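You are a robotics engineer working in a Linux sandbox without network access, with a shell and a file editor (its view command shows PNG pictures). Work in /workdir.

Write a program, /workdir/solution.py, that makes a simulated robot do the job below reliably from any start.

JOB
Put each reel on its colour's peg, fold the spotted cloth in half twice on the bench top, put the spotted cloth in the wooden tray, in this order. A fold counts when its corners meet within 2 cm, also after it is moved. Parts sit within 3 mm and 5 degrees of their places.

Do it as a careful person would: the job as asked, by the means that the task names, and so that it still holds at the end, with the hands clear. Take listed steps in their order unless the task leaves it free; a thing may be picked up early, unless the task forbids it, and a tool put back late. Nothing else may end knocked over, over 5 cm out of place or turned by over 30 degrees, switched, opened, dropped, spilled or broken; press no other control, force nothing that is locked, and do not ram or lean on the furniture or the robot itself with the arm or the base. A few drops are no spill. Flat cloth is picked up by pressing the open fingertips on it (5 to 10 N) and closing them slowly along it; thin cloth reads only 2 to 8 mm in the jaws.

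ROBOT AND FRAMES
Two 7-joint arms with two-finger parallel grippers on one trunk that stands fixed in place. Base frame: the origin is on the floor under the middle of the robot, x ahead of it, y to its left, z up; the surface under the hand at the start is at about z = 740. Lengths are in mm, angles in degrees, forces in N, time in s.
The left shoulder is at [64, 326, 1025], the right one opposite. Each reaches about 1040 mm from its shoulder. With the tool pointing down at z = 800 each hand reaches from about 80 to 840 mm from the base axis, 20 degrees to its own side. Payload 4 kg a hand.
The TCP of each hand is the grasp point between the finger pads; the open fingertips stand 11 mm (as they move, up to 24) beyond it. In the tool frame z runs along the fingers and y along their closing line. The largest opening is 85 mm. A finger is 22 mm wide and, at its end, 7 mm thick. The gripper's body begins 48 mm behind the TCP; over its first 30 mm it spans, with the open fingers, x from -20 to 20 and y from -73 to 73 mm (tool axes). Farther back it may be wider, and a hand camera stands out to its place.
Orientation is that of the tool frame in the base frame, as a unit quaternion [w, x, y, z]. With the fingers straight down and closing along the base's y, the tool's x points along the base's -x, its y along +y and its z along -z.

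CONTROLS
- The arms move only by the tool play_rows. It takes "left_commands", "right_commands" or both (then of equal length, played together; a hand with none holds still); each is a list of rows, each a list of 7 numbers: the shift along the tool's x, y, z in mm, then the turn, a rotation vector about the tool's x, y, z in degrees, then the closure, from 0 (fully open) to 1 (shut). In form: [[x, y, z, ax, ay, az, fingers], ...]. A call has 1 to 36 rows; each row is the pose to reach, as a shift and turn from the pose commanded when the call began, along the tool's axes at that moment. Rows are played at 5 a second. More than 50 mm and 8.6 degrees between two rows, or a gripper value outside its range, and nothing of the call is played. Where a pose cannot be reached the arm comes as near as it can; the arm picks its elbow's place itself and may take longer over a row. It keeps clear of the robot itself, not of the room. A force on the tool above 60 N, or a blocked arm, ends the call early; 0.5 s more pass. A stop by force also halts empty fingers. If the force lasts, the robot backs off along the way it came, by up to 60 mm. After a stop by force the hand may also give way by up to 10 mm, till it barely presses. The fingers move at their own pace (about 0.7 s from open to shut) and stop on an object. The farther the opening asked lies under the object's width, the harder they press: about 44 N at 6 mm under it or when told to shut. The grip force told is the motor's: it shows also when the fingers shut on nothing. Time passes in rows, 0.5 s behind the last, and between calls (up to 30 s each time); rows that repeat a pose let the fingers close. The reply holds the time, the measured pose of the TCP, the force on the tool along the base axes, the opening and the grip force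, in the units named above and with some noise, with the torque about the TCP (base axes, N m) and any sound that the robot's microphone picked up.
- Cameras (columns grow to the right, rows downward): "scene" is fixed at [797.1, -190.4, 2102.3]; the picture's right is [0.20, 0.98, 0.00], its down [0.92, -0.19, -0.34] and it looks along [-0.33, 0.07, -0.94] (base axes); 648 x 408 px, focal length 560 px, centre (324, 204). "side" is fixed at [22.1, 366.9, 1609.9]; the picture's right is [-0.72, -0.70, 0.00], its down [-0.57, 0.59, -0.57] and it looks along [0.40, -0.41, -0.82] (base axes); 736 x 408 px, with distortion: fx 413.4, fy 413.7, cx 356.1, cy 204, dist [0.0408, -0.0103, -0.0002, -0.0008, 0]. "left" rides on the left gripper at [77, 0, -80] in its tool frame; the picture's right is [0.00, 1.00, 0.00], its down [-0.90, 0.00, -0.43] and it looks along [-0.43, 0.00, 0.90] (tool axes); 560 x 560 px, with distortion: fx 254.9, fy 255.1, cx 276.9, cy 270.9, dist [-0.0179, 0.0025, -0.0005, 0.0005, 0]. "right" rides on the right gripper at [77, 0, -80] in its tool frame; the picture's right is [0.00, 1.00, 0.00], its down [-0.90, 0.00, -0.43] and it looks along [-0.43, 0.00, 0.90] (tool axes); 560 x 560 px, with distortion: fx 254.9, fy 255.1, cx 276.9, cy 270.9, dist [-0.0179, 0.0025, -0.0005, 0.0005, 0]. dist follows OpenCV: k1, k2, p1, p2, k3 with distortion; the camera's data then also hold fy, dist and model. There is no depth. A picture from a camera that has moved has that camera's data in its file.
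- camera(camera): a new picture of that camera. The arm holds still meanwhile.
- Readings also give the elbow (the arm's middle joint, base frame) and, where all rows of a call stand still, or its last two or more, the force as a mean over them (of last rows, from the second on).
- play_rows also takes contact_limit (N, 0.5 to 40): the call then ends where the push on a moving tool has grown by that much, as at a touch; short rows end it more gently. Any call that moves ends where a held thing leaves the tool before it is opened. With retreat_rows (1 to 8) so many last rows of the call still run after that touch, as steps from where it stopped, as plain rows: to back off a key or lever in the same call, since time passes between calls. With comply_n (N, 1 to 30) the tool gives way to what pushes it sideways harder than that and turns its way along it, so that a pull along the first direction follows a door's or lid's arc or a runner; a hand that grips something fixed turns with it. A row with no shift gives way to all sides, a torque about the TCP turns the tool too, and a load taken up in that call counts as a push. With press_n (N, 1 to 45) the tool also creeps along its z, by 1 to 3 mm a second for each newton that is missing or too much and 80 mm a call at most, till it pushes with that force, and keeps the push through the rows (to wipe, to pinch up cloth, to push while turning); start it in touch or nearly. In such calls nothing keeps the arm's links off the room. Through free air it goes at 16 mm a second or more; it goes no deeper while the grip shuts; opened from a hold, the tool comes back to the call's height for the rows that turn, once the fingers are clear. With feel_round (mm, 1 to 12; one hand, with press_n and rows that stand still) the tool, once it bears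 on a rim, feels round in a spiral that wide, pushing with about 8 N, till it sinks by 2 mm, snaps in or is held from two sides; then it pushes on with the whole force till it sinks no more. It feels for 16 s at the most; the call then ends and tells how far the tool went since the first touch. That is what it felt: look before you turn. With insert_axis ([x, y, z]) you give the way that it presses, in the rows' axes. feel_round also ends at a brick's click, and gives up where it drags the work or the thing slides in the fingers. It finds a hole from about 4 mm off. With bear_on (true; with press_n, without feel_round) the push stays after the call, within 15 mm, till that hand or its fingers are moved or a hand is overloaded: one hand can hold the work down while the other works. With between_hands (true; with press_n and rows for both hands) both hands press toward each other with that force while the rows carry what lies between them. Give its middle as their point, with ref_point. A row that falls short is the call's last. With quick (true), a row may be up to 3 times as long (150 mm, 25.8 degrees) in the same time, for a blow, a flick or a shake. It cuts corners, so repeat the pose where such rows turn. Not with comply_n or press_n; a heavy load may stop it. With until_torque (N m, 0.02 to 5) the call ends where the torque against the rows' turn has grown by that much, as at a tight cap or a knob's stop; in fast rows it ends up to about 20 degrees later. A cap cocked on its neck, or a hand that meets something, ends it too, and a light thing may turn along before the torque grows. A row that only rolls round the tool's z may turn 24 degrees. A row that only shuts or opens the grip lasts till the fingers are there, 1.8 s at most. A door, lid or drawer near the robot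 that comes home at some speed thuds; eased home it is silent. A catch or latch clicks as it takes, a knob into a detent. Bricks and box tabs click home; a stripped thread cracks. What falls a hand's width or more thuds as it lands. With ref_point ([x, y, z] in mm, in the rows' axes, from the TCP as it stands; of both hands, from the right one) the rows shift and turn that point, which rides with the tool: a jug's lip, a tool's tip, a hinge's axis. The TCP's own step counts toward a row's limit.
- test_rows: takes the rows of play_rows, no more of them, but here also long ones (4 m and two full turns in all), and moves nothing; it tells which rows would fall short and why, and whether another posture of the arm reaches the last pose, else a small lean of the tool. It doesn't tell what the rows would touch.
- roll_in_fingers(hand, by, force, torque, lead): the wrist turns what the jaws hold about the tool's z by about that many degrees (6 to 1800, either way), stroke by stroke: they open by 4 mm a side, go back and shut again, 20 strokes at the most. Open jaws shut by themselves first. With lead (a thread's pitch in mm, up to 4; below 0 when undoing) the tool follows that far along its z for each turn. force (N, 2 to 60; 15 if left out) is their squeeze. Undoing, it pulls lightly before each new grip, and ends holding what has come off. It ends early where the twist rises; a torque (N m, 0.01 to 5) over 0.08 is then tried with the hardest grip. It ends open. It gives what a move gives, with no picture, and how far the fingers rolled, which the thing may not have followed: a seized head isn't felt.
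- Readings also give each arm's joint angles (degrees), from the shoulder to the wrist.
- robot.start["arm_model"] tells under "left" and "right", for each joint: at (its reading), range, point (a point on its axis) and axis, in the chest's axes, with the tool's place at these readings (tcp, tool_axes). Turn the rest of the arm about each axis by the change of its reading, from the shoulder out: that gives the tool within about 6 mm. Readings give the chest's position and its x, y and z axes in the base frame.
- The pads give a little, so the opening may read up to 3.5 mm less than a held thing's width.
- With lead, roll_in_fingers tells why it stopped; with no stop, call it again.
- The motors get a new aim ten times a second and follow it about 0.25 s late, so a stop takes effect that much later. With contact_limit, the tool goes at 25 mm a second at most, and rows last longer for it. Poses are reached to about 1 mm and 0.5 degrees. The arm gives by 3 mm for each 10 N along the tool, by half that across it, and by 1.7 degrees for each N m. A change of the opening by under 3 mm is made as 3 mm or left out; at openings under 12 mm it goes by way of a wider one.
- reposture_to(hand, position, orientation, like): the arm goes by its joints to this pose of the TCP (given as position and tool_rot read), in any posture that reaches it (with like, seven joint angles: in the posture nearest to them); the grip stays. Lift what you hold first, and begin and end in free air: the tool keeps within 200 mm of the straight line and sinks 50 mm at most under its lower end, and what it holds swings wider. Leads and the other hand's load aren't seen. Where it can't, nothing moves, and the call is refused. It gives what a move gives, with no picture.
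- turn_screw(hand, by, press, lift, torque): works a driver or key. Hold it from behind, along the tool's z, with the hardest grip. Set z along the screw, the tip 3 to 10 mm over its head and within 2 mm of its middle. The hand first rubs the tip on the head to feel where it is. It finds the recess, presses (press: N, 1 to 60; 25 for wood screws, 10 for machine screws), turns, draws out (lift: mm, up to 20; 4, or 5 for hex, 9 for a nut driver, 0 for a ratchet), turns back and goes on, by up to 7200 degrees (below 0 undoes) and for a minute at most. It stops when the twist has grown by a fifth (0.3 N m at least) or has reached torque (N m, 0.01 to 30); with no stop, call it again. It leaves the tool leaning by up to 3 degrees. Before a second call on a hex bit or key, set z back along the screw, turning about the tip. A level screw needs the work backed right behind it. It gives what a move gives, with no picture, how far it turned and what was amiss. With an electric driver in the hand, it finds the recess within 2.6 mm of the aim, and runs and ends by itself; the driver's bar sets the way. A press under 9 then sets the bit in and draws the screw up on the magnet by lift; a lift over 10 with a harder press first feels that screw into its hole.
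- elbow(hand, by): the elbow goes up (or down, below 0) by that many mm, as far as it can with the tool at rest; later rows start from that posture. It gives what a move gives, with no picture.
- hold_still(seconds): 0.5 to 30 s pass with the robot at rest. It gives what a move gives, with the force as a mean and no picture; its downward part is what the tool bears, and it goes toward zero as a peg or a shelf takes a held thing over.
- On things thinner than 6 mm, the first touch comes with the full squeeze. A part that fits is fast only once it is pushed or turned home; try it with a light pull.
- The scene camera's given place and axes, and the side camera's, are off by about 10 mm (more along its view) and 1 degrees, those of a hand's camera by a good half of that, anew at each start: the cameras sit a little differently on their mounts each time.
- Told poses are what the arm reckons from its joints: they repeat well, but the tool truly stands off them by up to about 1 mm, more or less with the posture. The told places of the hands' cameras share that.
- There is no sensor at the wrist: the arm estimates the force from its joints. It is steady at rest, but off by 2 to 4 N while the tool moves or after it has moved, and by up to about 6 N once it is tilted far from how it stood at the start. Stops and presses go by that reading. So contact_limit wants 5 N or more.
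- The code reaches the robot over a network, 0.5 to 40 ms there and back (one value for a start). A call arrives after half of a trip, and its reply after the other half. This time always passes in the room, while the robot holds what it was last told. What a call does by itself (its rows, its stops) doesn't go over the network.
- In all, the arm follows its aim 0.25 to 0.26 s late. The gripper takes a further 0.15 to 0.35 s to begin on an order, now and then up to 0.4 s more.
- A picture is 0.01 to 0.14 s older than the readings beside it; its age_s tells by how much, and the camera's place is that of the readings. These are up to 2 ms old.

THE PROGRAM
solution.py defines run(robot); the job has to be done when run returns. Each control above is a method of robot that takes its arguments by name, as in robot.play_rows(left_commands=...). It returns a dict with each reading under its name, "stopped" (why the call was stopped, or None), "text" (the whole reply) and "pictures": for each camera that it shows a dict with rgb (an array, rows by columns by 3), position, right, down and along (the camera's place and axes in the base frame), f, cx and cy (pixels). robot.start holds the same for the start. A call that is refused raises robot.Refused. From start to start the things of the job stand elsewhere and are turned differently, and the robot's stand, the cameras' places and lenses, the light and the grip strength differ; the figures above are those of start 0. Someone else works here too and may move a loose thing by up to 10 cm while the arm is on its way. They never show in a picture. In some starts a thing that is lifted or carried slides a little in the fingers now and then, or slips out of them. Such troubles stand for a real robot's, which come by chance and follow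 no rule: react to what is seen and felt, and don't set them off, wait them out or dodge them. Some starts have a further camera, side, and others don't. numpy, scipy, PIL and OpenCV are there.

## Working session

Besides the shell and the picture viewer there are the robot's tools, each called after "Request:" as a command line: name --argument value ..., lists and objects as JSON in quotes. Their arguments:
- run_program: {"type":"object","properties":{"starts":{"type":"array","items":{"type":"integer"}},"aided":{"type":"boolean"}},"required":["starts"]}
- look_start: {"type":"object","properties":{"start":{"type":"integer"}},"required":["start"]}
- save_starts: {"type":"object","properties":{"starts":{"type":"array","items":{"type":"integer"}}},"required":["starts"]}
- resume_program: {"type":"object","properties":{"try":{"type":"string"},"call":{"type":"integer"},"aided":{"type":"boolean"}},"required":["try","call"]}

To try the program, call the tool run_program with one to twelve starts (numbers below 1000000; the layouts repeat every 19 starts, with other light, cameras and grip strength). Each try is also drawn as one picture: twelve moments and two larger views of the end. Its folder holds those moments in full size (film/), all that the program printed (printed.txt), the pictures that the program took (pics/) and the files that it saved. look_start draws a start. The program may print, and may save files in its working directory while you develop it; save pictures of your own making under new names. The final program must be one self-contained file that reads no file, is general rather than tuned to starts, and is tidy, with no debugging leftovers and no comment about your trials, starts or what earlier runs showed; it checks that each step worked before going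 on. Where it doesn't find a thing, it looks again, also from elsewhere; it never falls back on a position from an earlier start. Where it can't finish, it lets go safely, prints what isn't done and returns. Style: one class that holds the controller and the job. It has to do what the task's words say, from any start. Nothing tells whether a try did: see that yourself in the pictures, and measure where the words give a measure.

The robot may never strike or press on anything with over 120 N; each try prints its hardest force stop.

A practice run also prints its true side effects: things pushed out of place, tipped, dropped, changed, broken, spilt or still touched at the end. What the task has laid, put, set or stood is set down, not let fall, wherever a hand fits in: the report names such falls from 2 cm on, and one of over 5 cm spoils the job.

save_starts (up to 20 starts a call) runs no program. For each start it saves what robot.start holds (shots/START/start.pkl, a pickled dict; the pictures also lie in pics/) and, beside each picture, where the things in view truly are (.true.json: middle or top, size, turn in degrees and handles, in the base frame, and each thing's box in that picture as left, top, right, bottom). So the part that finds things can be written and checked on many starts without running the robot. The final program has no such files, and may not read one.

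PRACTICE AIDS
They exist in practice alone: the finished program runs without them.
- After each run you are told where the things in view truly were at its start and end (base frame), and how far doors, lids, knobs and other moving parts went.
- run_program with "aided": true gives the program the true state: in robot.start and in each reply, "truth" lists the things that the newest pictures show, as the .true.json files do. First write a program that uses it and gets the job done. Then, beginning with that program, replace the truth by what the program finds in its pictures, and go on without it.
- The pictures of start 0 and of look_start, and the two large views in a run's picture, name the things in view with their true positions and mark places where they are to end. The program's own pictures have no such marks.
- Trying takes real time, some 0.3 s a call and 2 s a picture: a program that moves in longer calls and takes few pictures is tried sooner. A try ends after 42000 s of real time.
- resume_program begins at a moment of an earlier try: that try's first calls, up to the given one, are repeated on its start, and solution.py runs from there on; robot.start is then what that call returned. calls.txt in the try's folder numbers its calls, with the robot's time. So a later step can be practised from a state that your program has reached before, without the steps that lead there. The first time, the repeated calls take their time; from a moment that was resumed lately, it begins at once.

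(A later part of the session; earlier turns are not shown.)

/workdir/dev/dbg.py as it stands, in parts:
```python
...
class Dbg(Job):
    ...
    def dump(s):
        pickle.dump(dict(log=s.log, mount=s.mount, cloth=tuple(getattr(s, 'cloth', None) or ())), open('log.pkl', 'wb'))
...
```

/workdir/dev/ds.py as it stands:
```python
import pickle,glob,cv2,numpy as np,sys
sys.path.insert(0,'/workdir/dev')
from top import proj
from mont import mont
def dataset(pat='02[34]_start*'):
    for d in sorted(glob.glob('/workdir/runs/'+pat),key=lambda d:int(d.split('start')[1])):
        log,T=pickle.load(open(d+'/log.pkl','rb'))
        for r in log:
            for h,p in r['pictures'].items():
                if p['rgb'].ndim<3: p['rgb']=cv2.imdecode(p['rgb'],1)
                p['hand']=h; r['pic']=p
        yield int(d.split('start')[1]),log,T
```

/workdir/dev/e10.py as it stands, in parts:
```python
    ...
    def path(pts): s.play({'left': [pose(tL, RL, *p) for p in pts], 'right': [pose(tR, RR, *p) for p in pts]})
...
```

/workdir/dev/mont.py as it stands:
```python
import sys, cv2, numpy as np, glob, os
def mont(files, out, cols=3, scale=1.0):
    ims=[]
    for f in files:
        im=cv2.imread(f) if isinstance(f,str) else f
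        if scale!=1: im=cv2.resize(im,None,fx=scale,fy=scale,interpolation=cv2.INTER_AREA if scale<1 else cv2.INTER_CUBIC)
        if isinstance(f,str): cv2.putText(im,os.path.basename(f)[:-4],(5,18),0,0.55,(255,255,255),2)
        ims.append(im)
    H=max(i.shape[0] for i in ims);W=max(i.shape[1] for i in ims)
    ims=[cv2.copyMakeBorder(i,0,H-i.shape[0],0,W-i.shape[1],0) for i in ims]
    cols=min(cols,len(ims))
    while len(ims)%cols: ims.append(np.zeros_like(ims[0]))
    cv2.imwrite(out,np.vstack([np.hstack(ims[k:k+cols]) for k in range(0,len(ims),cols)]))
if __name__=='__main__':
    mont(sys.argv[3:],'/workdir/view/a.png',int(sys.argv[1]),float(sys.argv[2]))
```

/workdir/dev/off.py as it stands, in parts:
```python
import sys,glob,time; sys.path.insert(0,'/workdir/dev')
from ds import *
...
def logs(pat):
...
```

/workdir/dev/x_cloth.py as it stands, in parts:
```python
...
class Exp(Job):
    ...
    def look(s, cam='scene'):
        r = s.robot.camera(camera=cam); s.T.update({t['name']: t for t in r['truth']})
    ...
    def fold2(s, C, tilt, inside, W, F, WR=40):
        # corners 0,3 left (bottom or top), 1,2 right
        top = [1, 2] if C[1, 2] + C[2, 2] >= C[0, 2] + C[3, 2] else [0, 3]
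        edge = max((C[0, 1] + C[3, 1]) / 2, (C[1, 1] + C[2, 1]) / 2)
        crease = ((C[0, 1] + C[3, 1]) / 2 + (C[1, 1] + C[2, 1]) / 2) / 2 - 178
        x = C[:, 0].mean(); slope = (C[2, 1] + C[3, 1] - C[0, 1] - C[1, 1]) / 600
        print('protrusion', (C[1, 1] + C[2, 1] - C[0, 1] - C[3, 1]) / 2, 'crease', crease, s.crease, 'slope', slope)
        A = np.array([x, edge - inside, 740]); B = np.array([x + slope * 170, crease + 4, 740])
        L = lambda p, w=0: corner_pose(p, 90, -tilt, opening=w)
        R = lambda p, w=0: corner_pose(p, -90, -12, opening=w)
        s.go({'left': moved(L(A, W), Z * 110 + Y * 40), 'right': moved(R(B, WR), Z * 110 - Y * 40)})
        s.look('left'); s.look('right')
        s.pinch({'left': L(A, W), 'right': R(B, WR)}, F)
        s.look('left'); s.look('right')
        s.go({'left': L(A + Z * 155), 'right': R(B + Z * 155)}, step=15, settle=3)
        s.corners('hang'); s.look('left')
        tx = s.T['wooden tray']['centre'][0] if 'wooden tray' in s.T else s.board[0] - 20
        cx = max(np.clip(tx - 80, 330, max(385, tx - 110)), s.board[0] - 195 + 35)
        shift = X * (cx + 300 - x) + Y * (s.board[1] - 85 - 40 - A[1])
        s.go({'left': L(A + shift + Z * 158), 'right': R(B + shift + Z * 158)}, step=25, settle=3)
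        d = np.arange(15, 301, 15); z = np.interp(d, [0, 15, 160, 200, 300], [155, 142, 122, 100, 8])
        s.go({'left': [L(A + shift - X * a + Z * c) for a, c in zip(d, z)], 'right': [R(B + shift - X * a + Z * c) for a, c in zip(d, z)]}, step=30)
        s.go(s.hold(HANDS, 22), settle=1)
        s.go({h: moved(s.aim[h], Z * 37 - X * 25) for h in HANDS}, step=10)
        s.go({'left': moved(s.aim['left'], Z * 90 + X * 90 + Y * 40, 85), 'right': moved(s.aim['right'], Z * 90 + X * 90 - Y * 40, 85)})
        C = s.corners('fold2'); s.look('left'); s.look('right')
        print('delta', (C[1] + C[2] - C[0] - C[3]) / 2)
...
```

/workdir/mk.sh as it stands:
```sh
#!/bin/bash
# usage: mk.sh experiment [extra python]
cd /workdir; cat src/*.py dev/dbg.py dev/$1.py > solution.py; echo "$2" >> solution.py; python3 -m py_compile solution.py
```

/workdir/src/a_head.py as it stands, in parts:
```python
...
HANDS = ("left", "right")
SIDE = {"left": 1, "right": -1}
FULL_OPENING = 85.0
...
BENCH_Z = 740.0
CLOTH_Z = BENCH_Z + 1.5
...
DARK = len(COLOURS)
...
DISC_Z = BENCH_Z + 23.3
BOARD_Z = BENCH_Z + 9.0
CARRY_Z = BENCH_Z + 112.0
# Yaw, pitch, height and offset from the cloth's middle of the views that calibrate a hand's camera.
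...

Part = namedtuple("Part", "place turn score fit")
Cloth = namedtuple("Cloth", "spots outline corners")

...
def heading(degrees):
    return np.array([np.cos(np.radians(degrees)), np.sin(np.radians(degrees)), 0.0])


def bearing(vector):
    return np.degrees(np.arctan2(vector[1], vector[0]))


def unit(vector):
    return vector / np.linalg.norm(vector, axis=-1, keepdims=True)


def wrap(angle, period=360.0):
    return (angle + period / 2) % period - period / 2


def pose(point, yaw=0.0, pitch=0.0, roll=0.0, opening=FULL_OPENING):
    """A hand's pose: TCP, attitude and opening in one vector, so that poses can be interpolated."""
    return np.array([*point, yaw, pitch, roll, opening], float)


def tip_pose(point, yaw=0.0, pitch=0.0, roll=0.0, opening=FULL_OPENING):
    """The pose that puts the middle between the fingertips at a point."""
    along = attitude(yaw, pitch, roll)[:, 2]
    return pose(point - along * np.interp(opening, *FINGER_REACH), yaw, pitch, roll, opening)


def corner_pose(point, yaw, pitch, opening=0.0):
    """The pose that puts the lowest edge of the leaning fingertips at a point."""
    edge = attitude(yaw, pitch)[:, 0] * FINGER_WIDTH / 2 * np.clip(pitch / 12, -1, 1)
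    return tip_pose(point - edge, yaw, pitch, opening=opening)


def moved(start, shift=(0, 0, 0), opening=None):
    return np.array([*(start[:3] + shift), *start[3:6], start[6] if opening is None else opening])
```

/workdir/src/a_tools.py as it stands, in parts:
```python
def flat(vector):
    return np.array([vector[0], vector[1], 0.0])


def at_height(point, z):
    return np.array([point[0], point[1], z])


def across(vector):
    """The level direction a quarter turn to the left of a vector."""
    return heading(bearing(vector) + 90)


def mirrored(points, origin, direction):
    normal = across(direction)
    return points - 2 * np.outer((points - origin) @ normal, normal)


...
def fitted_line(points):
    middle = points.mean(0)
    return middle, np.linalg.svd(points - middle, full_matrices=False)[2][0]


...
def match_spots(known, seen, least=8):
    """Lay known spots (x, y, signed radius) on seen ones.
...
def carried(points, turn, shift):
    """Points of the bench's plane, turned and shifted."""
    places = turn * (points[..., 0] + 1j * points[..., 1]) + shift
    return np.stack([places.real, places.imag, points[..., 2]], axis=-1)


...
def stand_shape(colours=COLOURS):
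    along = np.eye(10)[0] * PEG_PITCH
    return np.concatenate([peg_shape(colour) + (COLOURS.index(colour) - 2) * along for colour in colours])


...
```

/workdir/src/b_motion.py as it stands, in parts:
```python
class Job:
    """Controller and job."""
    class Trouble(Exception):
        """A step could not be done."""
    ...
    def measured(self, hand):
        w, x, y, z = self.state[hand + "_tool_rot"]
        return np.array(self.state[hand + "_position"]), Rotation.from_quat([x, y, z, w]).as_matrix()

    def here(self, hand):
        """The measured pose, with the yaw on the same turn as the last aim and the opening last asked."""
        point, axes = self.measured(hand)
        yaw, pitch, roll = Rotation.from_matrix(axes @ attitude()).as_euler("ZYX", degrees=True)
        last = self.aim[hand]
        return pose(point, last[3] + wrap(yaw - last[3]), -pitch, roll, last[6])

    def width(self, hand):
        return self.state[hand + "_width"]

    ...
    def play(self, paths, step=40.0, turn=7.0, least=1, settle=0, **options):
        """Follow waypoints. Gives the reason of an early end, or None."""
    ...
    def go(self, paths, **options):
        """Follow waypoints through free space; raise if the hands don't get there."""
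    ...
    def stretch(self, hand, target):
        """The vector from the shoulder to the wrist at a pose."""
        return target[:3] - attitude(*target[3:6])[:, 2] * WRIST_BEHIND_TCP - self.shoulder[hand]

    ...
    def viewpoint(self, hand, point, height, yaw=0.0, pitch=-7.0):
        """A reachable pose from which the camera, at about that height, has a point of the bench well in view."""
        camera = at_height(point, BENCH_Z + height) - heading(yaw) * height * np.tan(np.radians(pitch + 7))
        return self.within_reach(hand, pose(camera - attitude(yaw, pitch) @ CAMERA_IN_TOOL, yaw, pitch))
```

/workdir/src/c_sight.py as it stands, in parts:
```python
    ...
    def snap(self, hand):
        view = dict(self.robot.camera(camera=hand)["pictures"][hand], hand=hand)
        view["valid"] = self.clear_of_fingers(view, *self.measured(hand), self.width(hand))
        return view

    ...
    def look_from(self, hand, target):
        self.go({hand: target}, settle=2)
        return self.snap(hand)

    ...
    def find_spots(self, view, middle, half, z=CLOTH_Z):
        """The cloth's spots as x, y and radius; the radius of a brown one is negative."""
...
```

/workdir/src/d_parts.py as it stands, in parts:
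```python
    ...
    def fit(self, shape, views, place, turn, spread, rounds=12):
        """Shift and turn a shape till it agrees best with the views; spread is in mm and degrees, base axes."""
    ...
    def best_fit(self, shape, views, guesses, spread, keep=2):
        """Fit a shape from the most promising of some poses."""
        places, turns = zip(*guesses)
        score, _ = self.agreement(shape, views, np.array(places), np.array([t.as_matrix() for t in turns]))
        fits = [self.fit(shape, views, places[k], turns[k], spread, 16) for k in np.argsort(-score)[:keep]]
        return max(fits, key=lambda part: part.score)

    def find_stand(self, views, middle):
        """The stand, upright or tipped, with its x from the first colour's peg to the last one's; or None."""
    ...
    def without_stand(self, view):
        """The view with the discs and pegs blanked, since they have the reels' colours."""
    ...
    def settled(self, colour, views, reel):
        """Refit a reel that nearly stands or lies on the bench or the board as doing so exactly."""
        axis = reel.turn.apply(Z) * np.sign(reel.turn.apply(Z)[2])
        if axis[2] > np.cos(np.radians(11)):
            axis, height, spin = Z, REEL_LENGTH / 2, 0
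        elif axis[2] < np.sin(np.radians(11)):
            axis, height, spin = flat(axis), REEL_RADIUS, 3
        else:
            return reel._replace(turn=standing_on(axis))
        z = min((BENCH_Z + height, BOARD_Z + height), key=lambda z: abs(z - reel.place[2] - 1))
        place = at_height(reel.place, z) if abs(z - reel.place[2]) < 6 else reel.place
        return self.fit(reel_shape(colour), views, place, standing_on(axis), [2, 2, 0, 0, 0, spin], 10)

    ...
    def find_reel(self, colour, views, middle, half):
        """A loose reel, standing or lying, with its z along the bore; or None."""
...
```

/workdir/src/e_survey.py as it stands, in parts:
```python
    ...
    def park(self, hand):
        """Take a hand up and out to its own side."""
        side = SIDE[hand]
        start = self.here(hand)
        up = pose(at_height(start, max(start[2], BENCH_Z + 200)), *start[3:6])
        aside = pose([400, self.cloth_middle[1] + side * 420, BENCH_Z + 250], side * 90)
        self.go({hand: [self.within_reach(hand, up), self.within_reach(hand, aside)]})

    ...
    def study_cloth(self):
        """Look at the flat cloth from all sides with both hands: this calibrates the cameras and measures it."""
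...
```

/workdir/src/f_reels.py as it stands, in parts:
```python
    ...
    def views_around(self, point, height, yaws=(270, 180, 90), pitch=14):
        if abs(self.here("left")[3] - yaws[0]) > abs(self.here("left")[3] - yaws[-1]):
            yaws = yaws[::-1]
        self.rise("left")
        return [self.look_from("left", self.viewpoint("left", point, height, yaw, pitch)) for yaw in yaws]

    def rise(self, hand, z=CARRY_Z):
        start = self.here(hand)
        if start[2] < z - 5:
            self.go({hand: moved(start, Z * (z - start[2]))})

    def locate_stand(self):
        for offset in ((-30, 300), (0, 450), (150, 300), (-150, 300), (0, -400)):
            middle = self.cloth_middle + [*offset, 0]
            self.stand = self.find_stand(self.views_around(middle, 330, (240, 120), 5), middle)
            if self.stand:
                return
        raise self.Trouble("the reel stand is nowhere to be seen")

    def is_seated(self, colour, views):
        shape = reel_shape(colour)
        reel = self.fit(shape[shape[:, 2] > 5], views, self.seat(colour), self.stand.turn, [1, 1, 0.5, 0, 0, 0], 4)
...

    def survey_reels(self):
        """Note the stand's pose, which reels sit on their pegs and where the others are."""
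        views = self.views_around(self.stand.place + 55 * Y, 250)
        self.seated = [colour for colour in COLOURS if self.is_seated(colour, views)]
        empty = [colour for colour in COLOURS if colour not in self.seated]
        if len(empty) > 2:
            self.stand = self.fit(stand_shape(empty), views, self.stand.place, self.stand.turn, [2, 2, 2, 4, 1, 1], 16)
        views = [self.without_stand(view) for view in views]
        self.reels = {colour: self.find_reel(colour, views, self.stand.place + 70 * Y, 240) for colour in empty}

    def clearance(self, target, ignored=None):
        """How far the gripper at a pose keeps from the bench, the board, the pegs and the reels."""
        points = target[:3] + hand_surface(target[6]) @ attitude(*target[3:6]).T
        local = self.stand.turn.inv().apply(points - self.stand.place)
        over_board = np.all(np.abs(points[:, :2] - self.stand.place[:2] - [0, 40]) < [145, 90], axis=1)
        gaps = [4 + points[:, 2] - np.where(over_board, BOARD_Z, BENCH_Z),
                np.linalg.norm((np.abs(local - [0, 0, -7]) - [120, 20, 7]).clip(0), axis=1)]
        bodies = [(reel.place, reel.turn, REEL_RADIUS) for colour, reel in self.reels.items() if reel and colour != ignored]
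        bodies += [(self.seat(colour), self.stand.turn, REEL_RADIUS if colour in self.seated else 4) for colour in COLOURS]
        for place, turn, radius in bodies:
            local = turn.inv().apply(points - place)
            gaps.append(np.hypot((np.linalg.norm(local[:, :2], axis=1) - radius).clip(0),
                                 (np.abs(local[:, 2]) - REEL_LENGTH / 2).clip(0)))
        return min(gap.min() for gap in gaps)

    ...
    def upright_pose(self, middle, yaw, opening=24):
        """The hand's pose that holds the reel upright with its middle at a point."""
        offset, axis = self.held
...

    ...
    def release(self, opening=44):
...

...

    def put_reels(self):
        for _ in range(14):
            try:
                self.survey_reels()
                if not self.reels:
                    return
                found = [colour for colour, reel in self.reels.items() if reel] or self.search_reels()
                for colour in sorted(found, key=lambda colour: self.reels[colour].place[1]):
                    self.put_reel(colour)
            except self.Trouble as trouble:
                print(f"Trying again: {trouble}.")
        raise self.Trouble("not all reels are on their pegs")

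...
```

View /workdir/view/a.png

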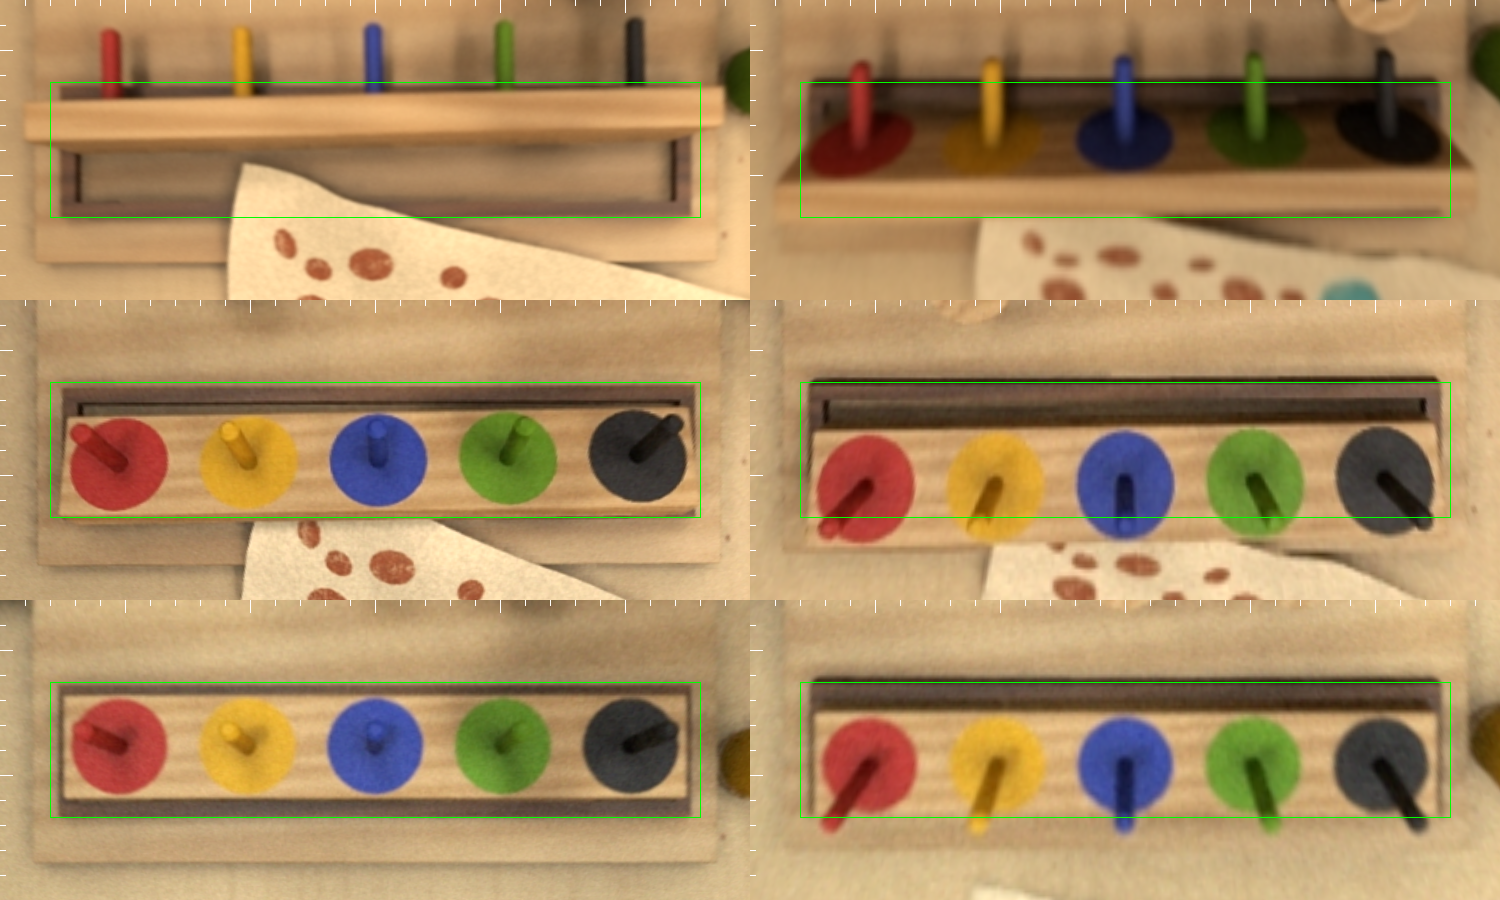

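```bash
cd /workdir && grep -n "transfer\|def " exp/*.py 2>/dev/null | grep -i "transfer\|tray" | head; grep -n -A32 "def transfer\|def to_tray" runs/020_start0/solution.py | head -70
```

```text
(no output)
```

```bash
cd /workdir && tail -42 runs/020_start0/solution.py | cut -c1-230; cat runs/020_start0/printed.txt | cut -c1-200
```

```text
    for i in range(3):
        s.go(h, *a, **k)
        if not s.last['stopped']: break
class Kin:
    def __init__(s, start, h):
        m = start['arm_model'][h]; C = np.array(start['chest axes']).T; o = np.array(start['chest position'])
        s.q0 = np.array(m['at']); s.lim = np.array(m['range'])
        s.pt = np.array(m['point']) @ C.T + o; s.ax = np.array(m['axis']) @ C.T
        s.ax /= np.linalg.norm(s.ax, axis=1)[:, None]
        s.tcp = C @ np.array(m['tcp']) + o; s.R = Rot.from_matrix(C @ np.array(m['tool_axes']).T).as_matrix()
    def fk(s, q):
        Rs = Rot.from_rotvec(s.ax * np.radians(q - s.q0)[:, None]).as_matrix()
        R = np.eye(3); t = np.zeros(3); pts = []; axs = []
        for Ri, p, a in zip(Rs, s.pt, s.ax):
            pts.append(R @ p + t); axs.append(R @ a)
            t = t + R @ (p - Ri @ p); R = R @ Ri
        return R @ s.tcp + t, R @ s.R, np.array(pts), np.array(axs)
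    def ik(s, P, R, q, like=None, it=40):
        q = np.array(q, float); lo, hi = s.lim[:, 0] + 3, s.lim[:, 1] - 3
        for k in range(it):
            p, Q, pts, axs = s.fk(q)
            e = np.r_[(P - p) / 300, Rot.from_matrix(R @ Q.T).as_rotvec()]
            J = np.vstack([np.cross(axs, p - pts).T / 300, axs.T])
            Ji = J.T @ np.linalg.inv(J @ J.T + 1e-3 * np.eye(6))
            d = Ji @ e
            if like is not None and k < it - 8: d += 0.4 * (np.eye(7) - Ji @ J) @ np.radians((like - q) * [1, 1, 1, 1, 1, 1, 0.2])
            elif np.linalg.norm(e) < 1e-3: break
            q = np.clip(q + np.degrees(d) / max(1, np.abs(d).max() / 0.5), lo, hi)
        return q, np.linalg.norm(e) < 4e-3
P0=(340,-140); YAW=-90; W=48; PATH=[(335,-140,25,-90),(345,-190,25,-45),(385,-240,35,0),(388,-400,35,-5),(384,-495,10,-5)]; OUT=(0,-12)
def run(robot):
    s = Base(robot)
    one(s, 'left', [480, 200, 950])
    s.jump('right', np.array([*P0, 860.]), ori(YAW))
    R = ori(YAW); T = np.array([*P0, 740 + ext(W)])
    one(s, 'right', T + Z * 35, R, G(W)); one(s, 'right', T + Z * 6, step=8)
    s.go('right', n=6, press_n=7); s.pic('right'); s.go('right', g=1, n=5, press_n=7); one(s, 'right', g=1); s.say('shut', 'right'); s.pic('right'); s.corners('scene')
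    for x, y, z, yaw in PATH:
        one(s, 'right', [x, y, 764 + z], ori(yaw), step=15, ang=5); s.corners('scene')
    s.pic('right'); s.pic('side')
    one(s, 'right', g=G(24), n=2); one(s, 'right', s.cmd['right'][0] + Z * 35 + np.array([*OUT, 0]), step=10)
    one(s, 'right', [450, -423, 930], ori(0), 0); s.pic('right'); s.corners('scene')
jump right [  0.7  27.6 -44.6 120.9  28.8  42.5  26.1] [1.0, 27.6, -44.2, 120.7, 28.5, 42.6, 26.4] None
shut right t 139.9 p [ 339.8 -139.5  767. ] err [-0.2  0.5  0. ] [ 0.1 -0.2  0.2] F [0.1, -0.8, 7.0] w 3.2 gf 12.1
corners [[449, -38, 741], [465, -58, 741], [471, -53, 742], [451, -53, 748]] top 768.0 open 0.26 [26. 27.  8. 17. 16. 21.]
corners [[445, -40, 741], [460, -59, 741], [466, -56, 742], [446, -56, 748]] top 788.0 open 0.25 [24. 26.  7. 17. 16. 21.]
corners [[384, -50, 741], [408, -59, 741], [411, -53, 742], [394, -63, 748]] top 788.0 open 0.25 [26. 27.  7. 18. 16. 21.]
corners [[318, -116, 741], [341, -106, 741], [339, -100, 742], [333, -119, 748]] top 797.0 open 0.24 [25. 26.  6. 17. 17. 21.]
corners [[294, -284, 759], [313, -275, 754], [311, -273, 756], [308, -289, 774]] top 797.0 open 0.24 [22. 20.  3. 21. 25. 24.]
corners [[297, -365, 746], [317, -355, 747], [316, -353, 748], [311, -372, 753]] top 782.0 open 0.26 [22. 23.  2. 17. 19. 20.]
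corners [[297, -357, 746], [317, -348, 747], [316, -345, 748], [310, -364, 753]] top 782.0 open 0.28 [22. 23.  3. 16. 18. 21.]
```

```bash
cd /workdir && cat >> src/a_tools.py <<'EOF'


def best_crease(first, second):
    """The line whose mirror lays some points best on their partners: a point on it and its direction."""
    middle = np.mean([first, second], axis=(0, 1))
    a, b = ((points - middle) @ [1, 1j, 0] for points in (first, second))
    return middle, heading(np.angle(np.sum(a * b), deg=True) / 2)


def edge_point(outline, origin, direction):
    """Where a line from a point inside the cloth leaves its outline; NaN if that part was not seen."""
    along = (outline - origin) @ direction
    close = (np.abs((outline - origin) @ across(direction)) < 14) & (along > 0)
    return origin + direction * (np.median(along[close]) if close.sum() > 5 else np.nan)


def tray_shape():
    """The tray's rim, dark inside and pale outside, from the middle of its top."""
    parts = []
    for inset, gain in ((30, 1), (12, 1), (3, 2), (-4, -2), (-14, -1)):
        x, y = np.array(TRAY_SIZE) / 2 - inset
        points = [(a * x, b * y, 0) for t in np.linspace(-0.9, 0.9, 8) for a, b in ((t, 1), (t, -1), (1, t), (-1, t))]
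        parts.append(np.c_[points, np.tile([*Z, 100, DARK, gain, 0], (len(points), 1))])
    return np.concatenate(parts)
EOF
python3 - <<'EOF'
p='/workdir/src/a_head.py'; s=open(p).read()
s=s.replace("CARRY_Z =","TRAY_SIZE, TRAY_Z = (255.0, 225.0), BENCH_Z + 25.0\nCARRY_Z =")
s=s.replace('''Part = namedtuple''','''# The fingertips' way, level and in height, that lays a hanging cloth down folded: first fold, second fold.
FIRST_LAY = ((0, 15, 160, 200, 320), (181, 174, 154, 134, 6))
SECOND_LAY = ((0, 15, 160, 200, 300), (155, 142, 122, 100, 8))

Part = namedtuple''')
open(p,'w').write(s)
p='/workdir/src/d_parts.py'; s=open(p).read()
s=s.replace('''        if axis[2] > np.cos(np.radians(11)):''','''        if axis[2] > np.cos(np.radians(20)):''')
s+='''
    def find_tray(self, views, middle):
        """The tray's rim, with its x along its longer sides; or None."""
        turns = [Rotation.from_euler("z", yaw, degrees=True) for yaw in (-20, 0, 20)]
        guesses = [(at_height(middle + [x, y, 0], TRAY_Z), turn)
                   for x, y in product(range(-210, 211, 15), repeat=2) for turn in turns]
        tray = self.best_fit(tray_shape(), views, guesses, [8, 8, 0, 0, 0, 6])
        return tray if tray.fit > 0.45 else None
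'''
open(p,'w').write(s)
p='/workdir/src/f_reels.py'; s=open(p).read()
s=s.replace('''    def put_reels(self):
''','''    def right_stand(self):
        """Take a stand that lies on its side by its middle peg, and stand it up where its base was."""
        axis = self.stand.turn.apply(Z)
        peg, base = self.stand.place + 18 * axis, self.stand.place - 14 * axis
        yaw = (bearing(axis) + 220) % 360 - 40
        grip = corner_pose(peg - 8 * Z - 3 * heading(yaw), yaw, 34, opening=22)
        self.rise("left")
        self.go({"left": [pose(at_height(grip, CARRY_Z), *grip[3:]), moved(grip, Z * 42)]}, settle=2)
        if self.play({"left": grip}, step=6, contact_limit=10):
            raise self.Trouble("the hand met something on its way to the stand")
        self.go({"left": moved(grip, opening=0)}, settle=1)
        tcp, axes = self.measured("left")
        self.held = (peg - tcp) @ axes * [1, 0, 1], unit(axis @ axes * [1, 0, 1])
        target = self.upright_pose(at_height(base, DISC_Z + 18), yaw, 0)
        self.go({"left": [moved(grip, Z * 35, 0), moved(target, Z * 45), moved(target, Z * 12)]}, step=12, turn=5)
        self.play({"left": moved(target, Z * -4)}, step=2, contact_limit=6)
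        self.release(22)

    def nudge_stand(self):
        """Push a stand that rides on its frame's rail toward its low side, so that it drops in."""
        row = unit(flat(self.stand.turn.apply(X)))
        push = across(row) * np.sign(across(row) @ self.stand.turn.apply(Z))
        start = tip_pose(at_height(self.stand.place - 38 * push, BOARD_Z + 9), bearing(push) % 360, opening=70)
        self.rise("left")
        self.go({"left": [pose(at_height(start, CARRY_Z), *start[3:]), moved(start, Z * 30)]}, settle=1)
        if not self.play({"left": start}, step=6, contact_limit=10):
            self.play({"left": moved(start, 17 * push)}, step=2, contact_limit=10)
        self.go({"left": moved(start, Z * 60)}, step=15)

    def draw_cloth_clear(self):
        """Slide the cloth along its diagonal, away from the stand."""
        corner = min(self.cloth.corners, key=lambda corner: np.linalg.norm(corner - self.stand.place))
        way = unit(self.cloth_middle - corner)
        start = tip_pose(at_height(self.cloth_middle + 130 * way, BENCH_Z), bearing(way), opening=60)
        self.park("left")
        self.go({"right": [moved(start, Z * 120), moved(start, Z * 22)]})
        self.touch_down({"right": start})
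        self.play({"right": moved(self.here("right"), 48 * way)}, step=4, press_n=7)
        self.go({"right": moved(self.here("right"), Z * 100)}, step=20)
        self.park("right")

    def seat_stand(self):
        """A stand that is out of its frame is put back, once the cloth is out from under it."""
        for attempt in range(5):
            self.survey_stand()
            lean = np.degrees(np.arccos(self.stand.turn.apply(Z)[2]))
            self.note("lean", lean)
            if lean < 4:
                return
            if attempt == 0:
                self.draw_cloth_clear()
            elif lean > 45:
                self.right_stand()
            else:
                self.nudge_stand()

    def put_reels(self):
''')
a=s.index('    def survey_reels(self):'); b=s.index('    def clearance(')
s=s[:a]+'''    def survey_stand(self):
        """Note the stand's pose and which reels sit on their pegs. Gives the views."""
        views = self.views_around(self.stand.place + 55 * Y, 250)
        self.seated = [colour for colour in COLOURS if self.is_seated(colour, views)]
        if not self.seated:
            self.stand = self.find_stand(views, self.stand.place) or self.stand
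        empty = [colour for colour in COLOURS if colour not in self.seated]
        if len(empty) > 2:
            self.stand = self.fit(stand_shape(empty), views, self.stand.place, self.stand.turn, [2, 2, 2, 4, 1, 1], 16)
        return views

    def survey_reels(self):
        """Note where the reels are that don't sit on their pegs."""
        views = [self.without_stand(view) for view in self.survey_stand()]
        self.reels = {colour: self.find_reel(colour, views, self.stand.place + 70 * Y, 260)
                      for colour in COLOURS if colour not in self.seated}

'''+s[b:]
open(p,'w').write(s)
EOF
cat > src/g_cloth.py <<'EOF'

    # ------------------------------------------------------------------ the cloth

    def views_over(self, point, height=330, yaws=(-20, -110)):
        if abs(self.here("right")[3] - yaws[0]) > abs(self.here("right")[3] - yaws[-1]):
            yaws = yaws[::-1]
        self.rise("right")
        return [self.look_from("right", self.viewpoint("right", point, height, yaw)) for yaw in yaws]

    def board_edge(self):
        """The y of the reel board's edge on the cloth's side."""
        return self.stand.place[1] - 45

    def locate_tray(self):
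        for offset in ((0, -600), (100, -500), (-60, -720), (250, -650)):
            middle = self.stand.place + [*offset, 0]
            self.tray = self.find_tray(self.views_over(middle, 400), middle)
            if self.tray:
                return
        raise self.Trouble("the tray is nowhere to be seen")

    def top_layer(self, views, middle, z):
        """The spots in view, and the flat cloth laid so that its own spots cover them."""
        seen = max((self.find_spots(view, middle, 330, z) for view in views), key=len)
        match = match_spots(self.cloth.spots, seen)
        if not match:
            raise self.Trouble("the cloth's spots are not recognised")
        return seen[match[3]], Cloth(*(carried(points, *match[:2]) for points in self.cloth))

    def leaning(self, hand, point, yaw):
        """The pose with the shut fingertips at a point, leaning toward the shoulder as far as the reach asks."""
        poses = [tip_pose(point, yaw, 0, -SIDE[hand] * roll, 0) for roll in range(0, 41, 2)]
        return next((p for p in poses if np.linalg.norm(self.stretch(hand, p)) < 700), poses[-1])

    def touch_down(self, grips):
        self.go({hand: moved(grip, Z * 4) for hand, grip in grips.items()}, step=6)
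        self.play({hand: self.here(hand) for hand in grips}, least=6, press_n=7)

    def pinch(self, spots, grips, z):
        """Pinch the cloth up at poses that go with these spots. Gives the poses, corrected by a close look."""
        self.go({hand: [pose(at_height(grip, CARRY_Z + 40), *grip[3:6]), moved(grip, Z * 60, FULL_OPENING)]
                 for hand, grip in grips.items()}, settle=2)
        grips = dict(grips)
        for hand, grip in grips.items():
            match = match_spots(spots, self.find_spots(self.snap(hand), grip, 150, z), least=6)
            place = carried(grip[:3], *match[:2]) if match else np.inf
            self.note("close", hand, place - grip[:3], match)
            if np.linalg.norm(place - grip[:3]) > 15:
                raise self.Trouble("the cloth is not where it was")
            grips[hand] = pose(place, *grip[3:])
        self.go({hand: moved(grip, Z * 22) for hand, grip in grips.items()}, settle=1)
        self.touch_down(grips)
        self.play({hand: moved(self.here(hand), opening=0) for hand in grips}, least=5, press_n=7)
        self.go({hand: moved(self.here(hand), Z * 0.5, 0) for hand in grips})
        self.check_hold(grips)
        return grips

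    def check_hold(self, hands):
        self.note("hold", [self.width(hand) for hand in hands])
        if min(map(self.width, hands)) < 1.2:
            raise self.Trouble("the cloth is not in the fingers")

    def let_go(self, hands, opening, shift):
        """Open a little and draw the fingers out of the crease."""
        self.go({hand: moved(self.aim[hand], opening=opening) for hand in hands}, settle=1)
        self.go({hand: moved(self.aim[hand], shift) for hand in hands}, step=11)
        self.go({hand: moved(self.aim[hand], Z * 80) for hand in hands})

    def fold_once(self):
        """Lift the cloth by the ends of its middle line, and lay it down with the left half on top."""
        _, cloth = self.top_layer(self.views_over(self.cloth_middle), self.cloth_middle, CLOTH_Z)
        middle, ahead = best_crease(cloth.corners[[0, 3]], cloth.corners[[1, 2]])
        middle = at_height(middle - FIRST_BIAS * across(ahead), BENCH_Z)
        ends = [edge_point(cloth.outline, middle, way) - 12 * way for way in (-ahead, ahead)]
        self.note("ends", [np.linalg.norm(end - middle) + 12 for end in ends])
        grips = {hand: tip_pose(end, bearing(ahead), opening=38) for hand, end in zip(HANDS, ends)}
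        grips = self.pinch(cloth.spots, grips, CLOTH_Z)
        near, far = (at_height(grips[hand], BENCH_Z) for hand in HANDS)
        middle, half, yaw = (near + far) / 2, np.linalg.norm(far - near) / 2, bearing(far - near)
        start = np.array([max(self.stand.place[0] - 25, 420), self.board_edge() - 25, BENCH_Z])

        def follow(way, **options):
            self.go({hand: [self.leaning(hand, point - SIDE[hand] * half * heading(yaw), yaw) for point, yaw in way]
                     for hand in HANDS}, **options)
            self.check_hold(HANDS)

        top = FIRST_LAY[1][0]
        follow([(middle + Z * z, yaw) for z in (40, top)], step=18)
        follow([(middle + (start - middle) * t + Z * (top + 12 * min(1, 3 * t)), yaw * (1 - t))
                for t in np.linspace(0.2, 1, 5)], step=25, settle=3)
        follow([(start - Y * d + Z * np.interp(d, *FIRST_LAY), 0) for d in np.linspace(0, FIRST_LAY[0][-1], 22)], step=30)
        self.let_go(HANDS, 16, Z * 32 - Y * 15)
        self.cloth_middle = start - Y * (FIRST_LAY[0][-1] - 80)

    def crease_of(self, outline, origin, way, reach):
        """The straight edge that lies in a direction from a point inside the folded cloth."""
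        points = np.array([edge_point(outline, origin + t * across(way), way) for t in np.linspace(-reach, reach, 9)])
        points = points[np.isfinite(points[:, 0])]
        if len(points) < 4:
            raise self.Trouble("the cloth's crease is not to be seen")
        return fitted_line(points)

    def measure_folds(self, count):
        """The folded cloth: its spots in view, its outline, and its corners, those below found by mirroring."""
        self.park("left")
        z = CLOTH_Z + 2 * count
        views = self.views_over(self.cloth_middle, 260)
        spots, top = self.top_layer(views, self.cloth_middle, z)
        outline = np.concatenate([self.outline(view, spots, z) for view in views])
        self.cloth_middle = at_height(spots.mean(0), z)
        corners = top.corners.copy()
        ahead = unit(corners[3] - corners[0])
        self.creases = [self.crease_of(outline, self.cloth_middle, -across(ahead), 100 / count)]
        corners[[1, 2]] = mirrored(corners[[1, 2]], *self.creases[0])
        if count == 2:
            self.creases.append(self.crease_of(outline, self.cloth_middle, -ahead, 55))
            corners[[0, 1]] = mirrored(corners[[0, 1]], *self.creases[1])
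        self.note("folds", count, corners)
        return Cloth(spots, outline, corners)

    def fold_again(self):
        """Lift the strip by the middles of its long edges, and lay it down with the far half on top."""
        strip = self.measure_folds(1)
        middle, left = best_crease(strip.corners[[0, 1]], strip.corners[[3, 2]])
        left = heading(bearing(left * np.sign(left[1])) + SECOND_TWIST)
        middle = at_height(middle - 90 * left - SECOND_BIAS * across(left), BENCH_Z)
        yaw = bearing(left)
        ends = {"left": edge_point(strip.outline, middle, left) - 6 * left,
                "right": edge_point(strip.outline, middle, -left) + 4 * left}
        self.note("ends", [np.linalg.norm(end - middle) for end in ends.values()])
        grips = {"left": corner_pose(ends["left"], yaw, -35, 40), "right": corner_pose(ends["right"], yaw - 180, -12, 40)}
        taken = self.pinch(strip.spots, grips, CLOTH_Z + 2)
        ends = {hand: ends[hand] + taken[hand][:3] - grips[hand][:3] for hand in HANDS}
        middle, half = (ends["left"] + ends["right"]) / 2, np.linalg.norm(ends["left"] - ends["right"]) / 2
        x = max(np.clip(self.tray.place[0] - 80, 330, max(385, self.tray.place[0] - 110)), self.stand.place[0] - 160)
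        start = np.array([x + SECOND_LAY[0][-1], self.board_edge() - 40 - half, BENCH_Z])

        def follow(way, **options):
            self.go({"left": [corner_pose(point + half * heading(yaw), yaw, -35) for point, yaw in way],
                     "right": [corner_pose(point - half * heading(yaw), yaw - 180, -12) for point, yaw in way]}, **options)
            self.check_hold(HANDS)

        top = SECOND_LAY[1][0]
        follow([(middle + Z * top, bearing(ends["left"] - ends["right"]))], step=15, settle=3)
        follow([(start + Z * (top + 3), 90)], step=25, settle=3)
        follow([(start - X * d + Z * np.interp(d, *SECOND_LAY), 90) for d in np.linspace(15, SECOND_LAY[0][-1], 20)], step=30)
        self.let_go(HANDS, 22, Z * 37 - X * 25)
        self.cloth_middle = start - X * (SECOND_LAY[0][-1] - 65)

    def lay_in_tray(self):
        """Take the packet by its last crease and trail it, crease first, over the rim into the tray."""
        self.park("left")
        self.locate_tray()
        packet = self.measure_folds(2)
        crease, along = self.creases[1]
        along = along * np.sign(along[1])
        sides = [edge_point(packet.outline, crease - 40 * across(along), way) for way in (along, -along)]
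        point = at_height(crease + along * ((np.mean(sides, axis=0) - crease) @ along) - 16 * across(along), BENCH_Z)
        yaw = bearing(along) - 180
        self.pinch(packet.spots, {"right": tip_pose(point, yaw, opening=48)}, CLOTH_Z + 4)
        goal_yaw = bearing(self.tray.turn.apply(X))
        goal, back = at_height(self.tray.place, BENCH_Z) - 72 * heading(goal_yaw + 90), heading(goal_yaw + 90)
        middle, entry = point + 60 * heading(yaw + 90), goal + 290 * back
        turns = [(middle + (entry - middle) * t, yaw + (goal_yaw - yaw) * t) for t in np.linspace(0, 1, 5)]
        way = [tip_pose(place - 60 * heading(yaw + 90) + Z * 25, yaw, opening=0) for place, yaw in turns]
        way += [tip_pose(goal + d * back + Z * z, goal_yaw, opening=0) for d, z in ((215, 38), (95, 38), (0, 10))]
        self.go({"right": way}, step=15, turn=5)
        self.check_hold(["right"])
        self.let_go(["right"], 24, Z * 35 - 12 * back)
        self.cloth_middle = self.tray.place
EOF
cat >> src/a_head.py <<'EOF'
EOF
python3 - <<'EOF'
p='/workdir/src/a_head.py'; s=open(p).read()
s=s.replace('''
Part = namedtuple''','''FIRST_BIAS, SECOND_BIAS, SECOND_TWIST = 5.0, 4.5, 0.0

Part = namedtuple''')
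open(p,'w').write(s)
EOF
cat > dev/x_stand.py <<'EOF'
class Exp(Dbg):
    def note(s, tag, *x):
        if tag == 'lean':
            print('lean', s.stand.turn.as_euler('ZYX', degrees=True), s.stand.place, round(s.stand.fit, 2), [s.T[k]['centre'] for k in ('reel stand', 'reel board')], s.T['spotted cloth']['own_corners'][0])
def run(robot):
    s = Exp(robot)
    try:
        s.study_cloth(); s.locate_stand(); s.seat_stand(); s.park('left'); s.views_over(s.cloth_middle)
        print('DONE', s.state['clock'])
    except Job.Trouble as e:
        print('TROUBLE', e, [l[:200] for l in s.state['text'].split('\n') if 'row' in l])
    s.dump()
EOF
./mk.sh x_stand; cat > /tmp/a.py <<'EOF'
import sys; sys.path.insert(0,'/workdir/dev')
from off import *
for n,s,L in logs('02[89]_start*'):
    T={}
    for v in L: T.update(v['truth'])
    t=T['wooden tray']; vs=[L[2],L[4]]; 
    t0=time.time(); r=s.find_tray(vs,np.array(T['reel stand']['centre'])+[0,-600,0])
    c=s.cloth; m,a=best_crease(c.corners[[0,3]],c.corners[[1,2]])
    print(n, r and (r.place-t['centre'],round(wrap(bearing(r.turn.apply(X))-90-t['turn'],180),1),round(r.fit,2)), round(time.time()-t0,1), [round(np.linalg.norm(edge_point(c.outline,m,w)-m),1) for w in (-a,a)])
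EOF
python3 /tmp/a.py
```

```text
0 None 0.3 [np.float64(142.6), np.float64(160.6)]Traceback (most recent call last):
  File "/tmp/a.py", line 9, in <module>
    print(n, r and (r.place-t['centre'],round(wrap(bearing(r.turn.apply(X))-90-t['turn'],180),1),round(r.fit,2)), round(time.time()-t0,1), [round(np.linalg.norm(edge_point(c.outline,m,w)-m),1) for w in (-a,a)])
                                                                               ~^^^^^^^^
KeyError: 'turn'
```

Request:
run_program --starts '[4,16,10]' --aided true

```text
start 4: the program ran to its end; ended at 130 s after 71 calls; force stops 0; side effects: none; picture: runs/031_start4/film.png
truly, at the start (base frame, mm): red waxed thread reel middle [382.0, 173.0, 769.0], turned 170.0 degrees; yellow waxed thread reel middle [562.0, 138.0, 754.0], turned 91.0 degrees; blue waxed thread reel middle [313.0, 222.0, 754.0], turned 1.0 degrees; green waxed thread reel middle [332.0, 139.0, 769.0], turned 77.0 degrees; black waxed thread reel middle [225.0, 161.0, 760.0], turned 166.0 degrees; spotted cloth middle [420.0, -163.0, 741.0], its own corners [[348.0, 64.0, 750.0], [211.0, -265.0, 741.0], [485.0, -387.0, 741.0], [620.0, -51.0, 742.0]], 100% lying open; bench top top [585.0, -255.0, 740.0], turned -90.0 degrees; sewing tray top [351.0, -516.0, 745.0], turned -89.0 degrees; reel stand middle [385.0, 56.0, 775.0], turned -89.0 degrees; reel board middle [385.0, 100.0, 747.0], turned -90.0 degrees
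truly, at the end (base frame, mm): red waxed thread reel middle [380.0, 176.0, 769.0], turned 171.0 degrees; yellow waxed thread reel middle [562.0, 138.0, 754.0], turned 91.0 degrees; blue waxed thread reel middle [313.0, 222.0, 754.0], turned 1.0 degrees; green waxed thread reel middle [330.0, 141.0, 769.0], turned 78.0 degrees; black waxed thread reel middle [225.0, 161.0, 760.0], turned 166.0 degrees; spotted cloth middle [432.0, -205.0, 741.0], its own corners [[358.0, 23.0, 754.0], [227.0, -306.0, 741.0], [498.0, -412.0, 746.0], [630.0, -93.0, 742.0]], 100% lying open; bench top top [585.0, -255.0, 740.0], turned -90.0 degrees; sewing tray top [351.0, -516.0, 745.0], turned -89.0 degrees; reel board middle [384.0, 103.0, 747.0], turned -89.0 degrees; reel stand middle [385.0, 64.0, 771.0], turned -89.0 degrees; wooden tray middle [351.0, -516.0, 752.0], turned -89.0 degrees
lean [  0.9   0.3 -11.1] [385.7  54.7 765.6] 0.79 [[385.0, 56.0, 775.0], [385.0, 100.0, 747.0]] [348.0, 64.0, 750.0]
lean [ 1.2  0.2 -8.9] [385.9  53.5 765.8] 0.8 [[385.0, 55.0, 774.0], [385.0, 100.0, 747.0]] [358.0, 22.0, 756.0]
lean [1.2 0.4 0.2] [385.6  63.9 762.4] 0.79 [[385.0, 64.0, 771.0], [384.0, 103.0, 747.0]] [358.0, 23.0, 754.0]
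DONE 130.5

start 16: the program ran to its end; ended at 131 s after 71 calls; force stops 0; side effects: none; picture: runs/031_start16/film.png
truly, at the start (base frame, mm): red waxed thread reel middle [348.0, 177.0, 769.0], turned -172.0 degrees; yellow waxed thread reel middle [552.0, 195.0, 769.0], turned -90.0 degrees; blue waxed thread reel middle [261.0, 112.0, 754.0], turned -81.0 degrees; green waxed thread reel middle [359.0, 271.0, 754.0], turned -21.0 degrees; black waxed thread reel middle [427.0, 198.0, 769.0], turned 152.0 degrees; spotted cloth middle [478.0, -113.0, 741.0], its own corners [[398.0, 112.0, 750.0], [274.0, -221.0, 741.0], [552.0, -334.0, 741.0], [675.0, 7.0, 742.0]], 100% lying open; bench top top [635.0, -205.0, 740.0], turned -90.0 degrees; sewing tray top [408.0, -497.0, 745.0], turned -89.0 degrees; reel board middle [435.0, 150.0, 747.0], turned -90.0 degrees; reel stand middle [435.0, 105.0, 775.0], turned -90.0 degrees
truly, at the end (base frame, mm): red waxed thread reel middle [348.0, 178.0, 769.0], turned -172.0 degrees; yellow waxed thread reel middle [552.0, 195.0, 769.0], turned -90.0 degrees; blue waxed thread reel middle [261.0, 112.0, 754.0], turned -81.0 degrees; green waxed thread reel middle [359.0, 271.0, 754.0], turned -21.0 degrees; black waxed thread reel middle [427.0, 199.0, 769.0], turned 152.0 degrees; spotted cloth middle [491.0, -154.0, 741.0], its own corners [[406.0, 72.0, 754.0], [290.0, -260.0, 741.0], [567.0, -375.0, 741.0], [683.0, -33.0, 742.0]], 100% lying open; bench top top [635.0, -205.0, 740.0], turned -90.0 degrees; sewing tray top [408.0, -497.0, 745.0], turned -89.0 degrees; reel board middle [435.0, 151.0, 747.0], turned -90.0 degrees; reel stand middle [435.0, 111.0, 771.0],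 turned -90.0 degrees
lean [ -0.   -0.5 -12. ] [435.2 102.9 766.9] 0.77 [[435.0, 105.0, 775.0], [435.0, 150.0, 747.0]] [398.0, 112.0, 750.0]
lean [ 0.4 -0.7 -9.8] [435.  102.  766.2] 0.77 [[435.0, 104.0, 774.0], [435.0, 150.0, 747.0]] [406.0, 72.0, 754.0]
lean [ 0.3 -0.7  0.6] [434.9 110.7 763.3] 0.77 [[435.0, 111.0, 771.0], [435.0, 151.0, 747.0]] [406.0, 72.0, 754.0]
DONE 131.2

start 10: the program ran to its end; ended at 127 s after 70 calls; force stops 0; side effects: reel stand is still touched; picture: runs/031_start10/film.png
truly, at the start (base frame, mm): red waxed thread reel middle [391.0, 276.0, 754.0], turned -5.0 degrees; yellow waxed thread reel middle [325.0, 230.0, 769.0], turned -177.0 degrees; blue waxed thread reel middle [235.0, 246.0, 760.0], turned 47.0 degrees; green waxed thread reel middle [544.0, 140.0, 760.0], turned -27.0 degrees; black waxed thread reel middle [471.0, 189.0, 769.0], turned -109.0 degrees; spotted cloth middle [441.0, -107.0, 741.0], its own corners [[332.0, 105.0, 754.0], [253.0, -240.0, 741.0], [543.0, -316.0, 741.0], [621.0, 38.0, 742.0]], 100% lying open; bench top top [585.0, -205.0, 740.0], turned -90.0 degrees; sewing tray top [332.0, -463.0, 745.0], turned -89.0 degrees; reel stand middle [384.0, 134.0, 769.0], turned 91.0 degrees; reel board middle [385.0, 150.0, 747.0], turned -90.0 degrees
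truly, at the end (base frame, mm): red waxed thread reel middle [391.0, 276.0, 754.0], turned -5.0 degrees; yellow waxed thread reel middle [325.0, 230.0, 769.0], turned -177.0 degrees; blue waxed thread reel middle [235.0, 246.0, 760.0], turned 47.0 degrees; green waxed thread reel middle [544.0, 140.0, 760.0], turned -27.0 degrees; black waxed thread reel middle [471.0, 189.0, 769.0], turned -110.0 degrees; spotted cloth middle [464.0, -146.0, 741.0], its own corners [[358.0, 68.0, 752.0], [274.0, -278.0, 741.0], [563.0, -357.0, 741.0], [645.0, -4.0, 742.0]], 100% lying open; bench top top [585.0, -205.0, 740.0], turned -90.0 degrees; sewing tray top [332.0, -463.0, 745.0], turned -89.0 degrees; reel stand middle [383.0, 126.0, 766.0], turned 88.0 degrees; reel board middle [385.0, 150.0, 747.0], turned -90.0 degrees; wooden tray middle [332.0, -463.0, 752.0], turned -89.0 degrees; teal t-shirt middle [579.0, -696.0, 772.0], its own corners (two of the hem, then the upper outer ends) [[491.0, -704.0, 742.0], [564.0, -691.0, 741.0], [624.0, -794.0, 741.0], [520.0, -620.0, 741.0]], the middle of its top edge [666.0, -719.0, 742.0], 21% lying open
lean [  1.3   0.8 -90.3] [384.4 125.1 767.1] 0.62 [[384.0, 134.0, 769.0], [385.0, 150.0, 747.0]] [332.0, 105.0, 754.0]
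lean [  1.3   0.7 -90. ] [384.5 125.1 767.2] 0.61 [[384.0, 134.0, 769.0], [385.0, 150.0, 747.0]] [358.0, 68.0, 752.0]
lean [-1.6  0.5 69. ] [384.3 167.9 755.2] 0.24 [[383.0, 144.0, 765.0], [385.0, 150.0, 747.0]] [358.0, 68.0, 752.0]
TROUBLE the hand met something on its way to the stand ["stopped in row 7 (left hand): the force on the tool changed by as much as was asked; the commanded pose now lies on the row's line, as far along as the tool got"]
```

```bash
cd /workdir && tail -22 runs/031_start10/calls.txt | tr '\n' ';'; cat > /tmp/a.py <<'EOF'
import sys; sys.path.insert(0,'/workdir/dev')
from off import *
from mont import mont
for n,s,L in logs('031_start10'):
    mont([L[i]['rgb'][60:400,90:470,::-1].copy() for i in (-6,-5,-4,-3,-2,-1)],'/workdir/view/a.png',3,1.1)
    print(L[-1]['truth']['reel stand'], L[0]['truth'].get('wooden tray'))
EOF
python3 /tmp/a.py
```

```text
49 85.5 s camera;50 89.0 s play_rows;51 89.1 s camera;52 92.6 s play_rows;53 92.7 s camera;54 96.0 s play_rows;55 98.2 s play_rows;56 99.7 s play_rows;57 101.5 s play_rows;58 105.0 s play_rows;59 107.4 s play_rows;60 108.9 s play_rows;61 110.1 s play_rows;62 110.8 s play_rows;63 113.7 s play_rows;64 113.8 s camera;65 117.3 s play_rows;66 117.4 s camera;67 120.9 s play_rows;68 121.0 s camera;69 124.4 s play_rows;70 127.0 s play_rows;{'name': 'reel stand', 'centre': [383.0, 144.0, 765.0], 'size': [40.0, 240.0, 44.0], 'yaw': 86.0, 'tilt': 121, 'foot_top_z': [734.0, 796.0]} {'name': 'wooden tray', 'centre': [332.0, -463.0, 752.0], 'size': [225.0, 255.0, 25.0], 'yaw': -89.0, 'tilt': 0, 'foot_top_z': [740.0, 765.0]}
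```

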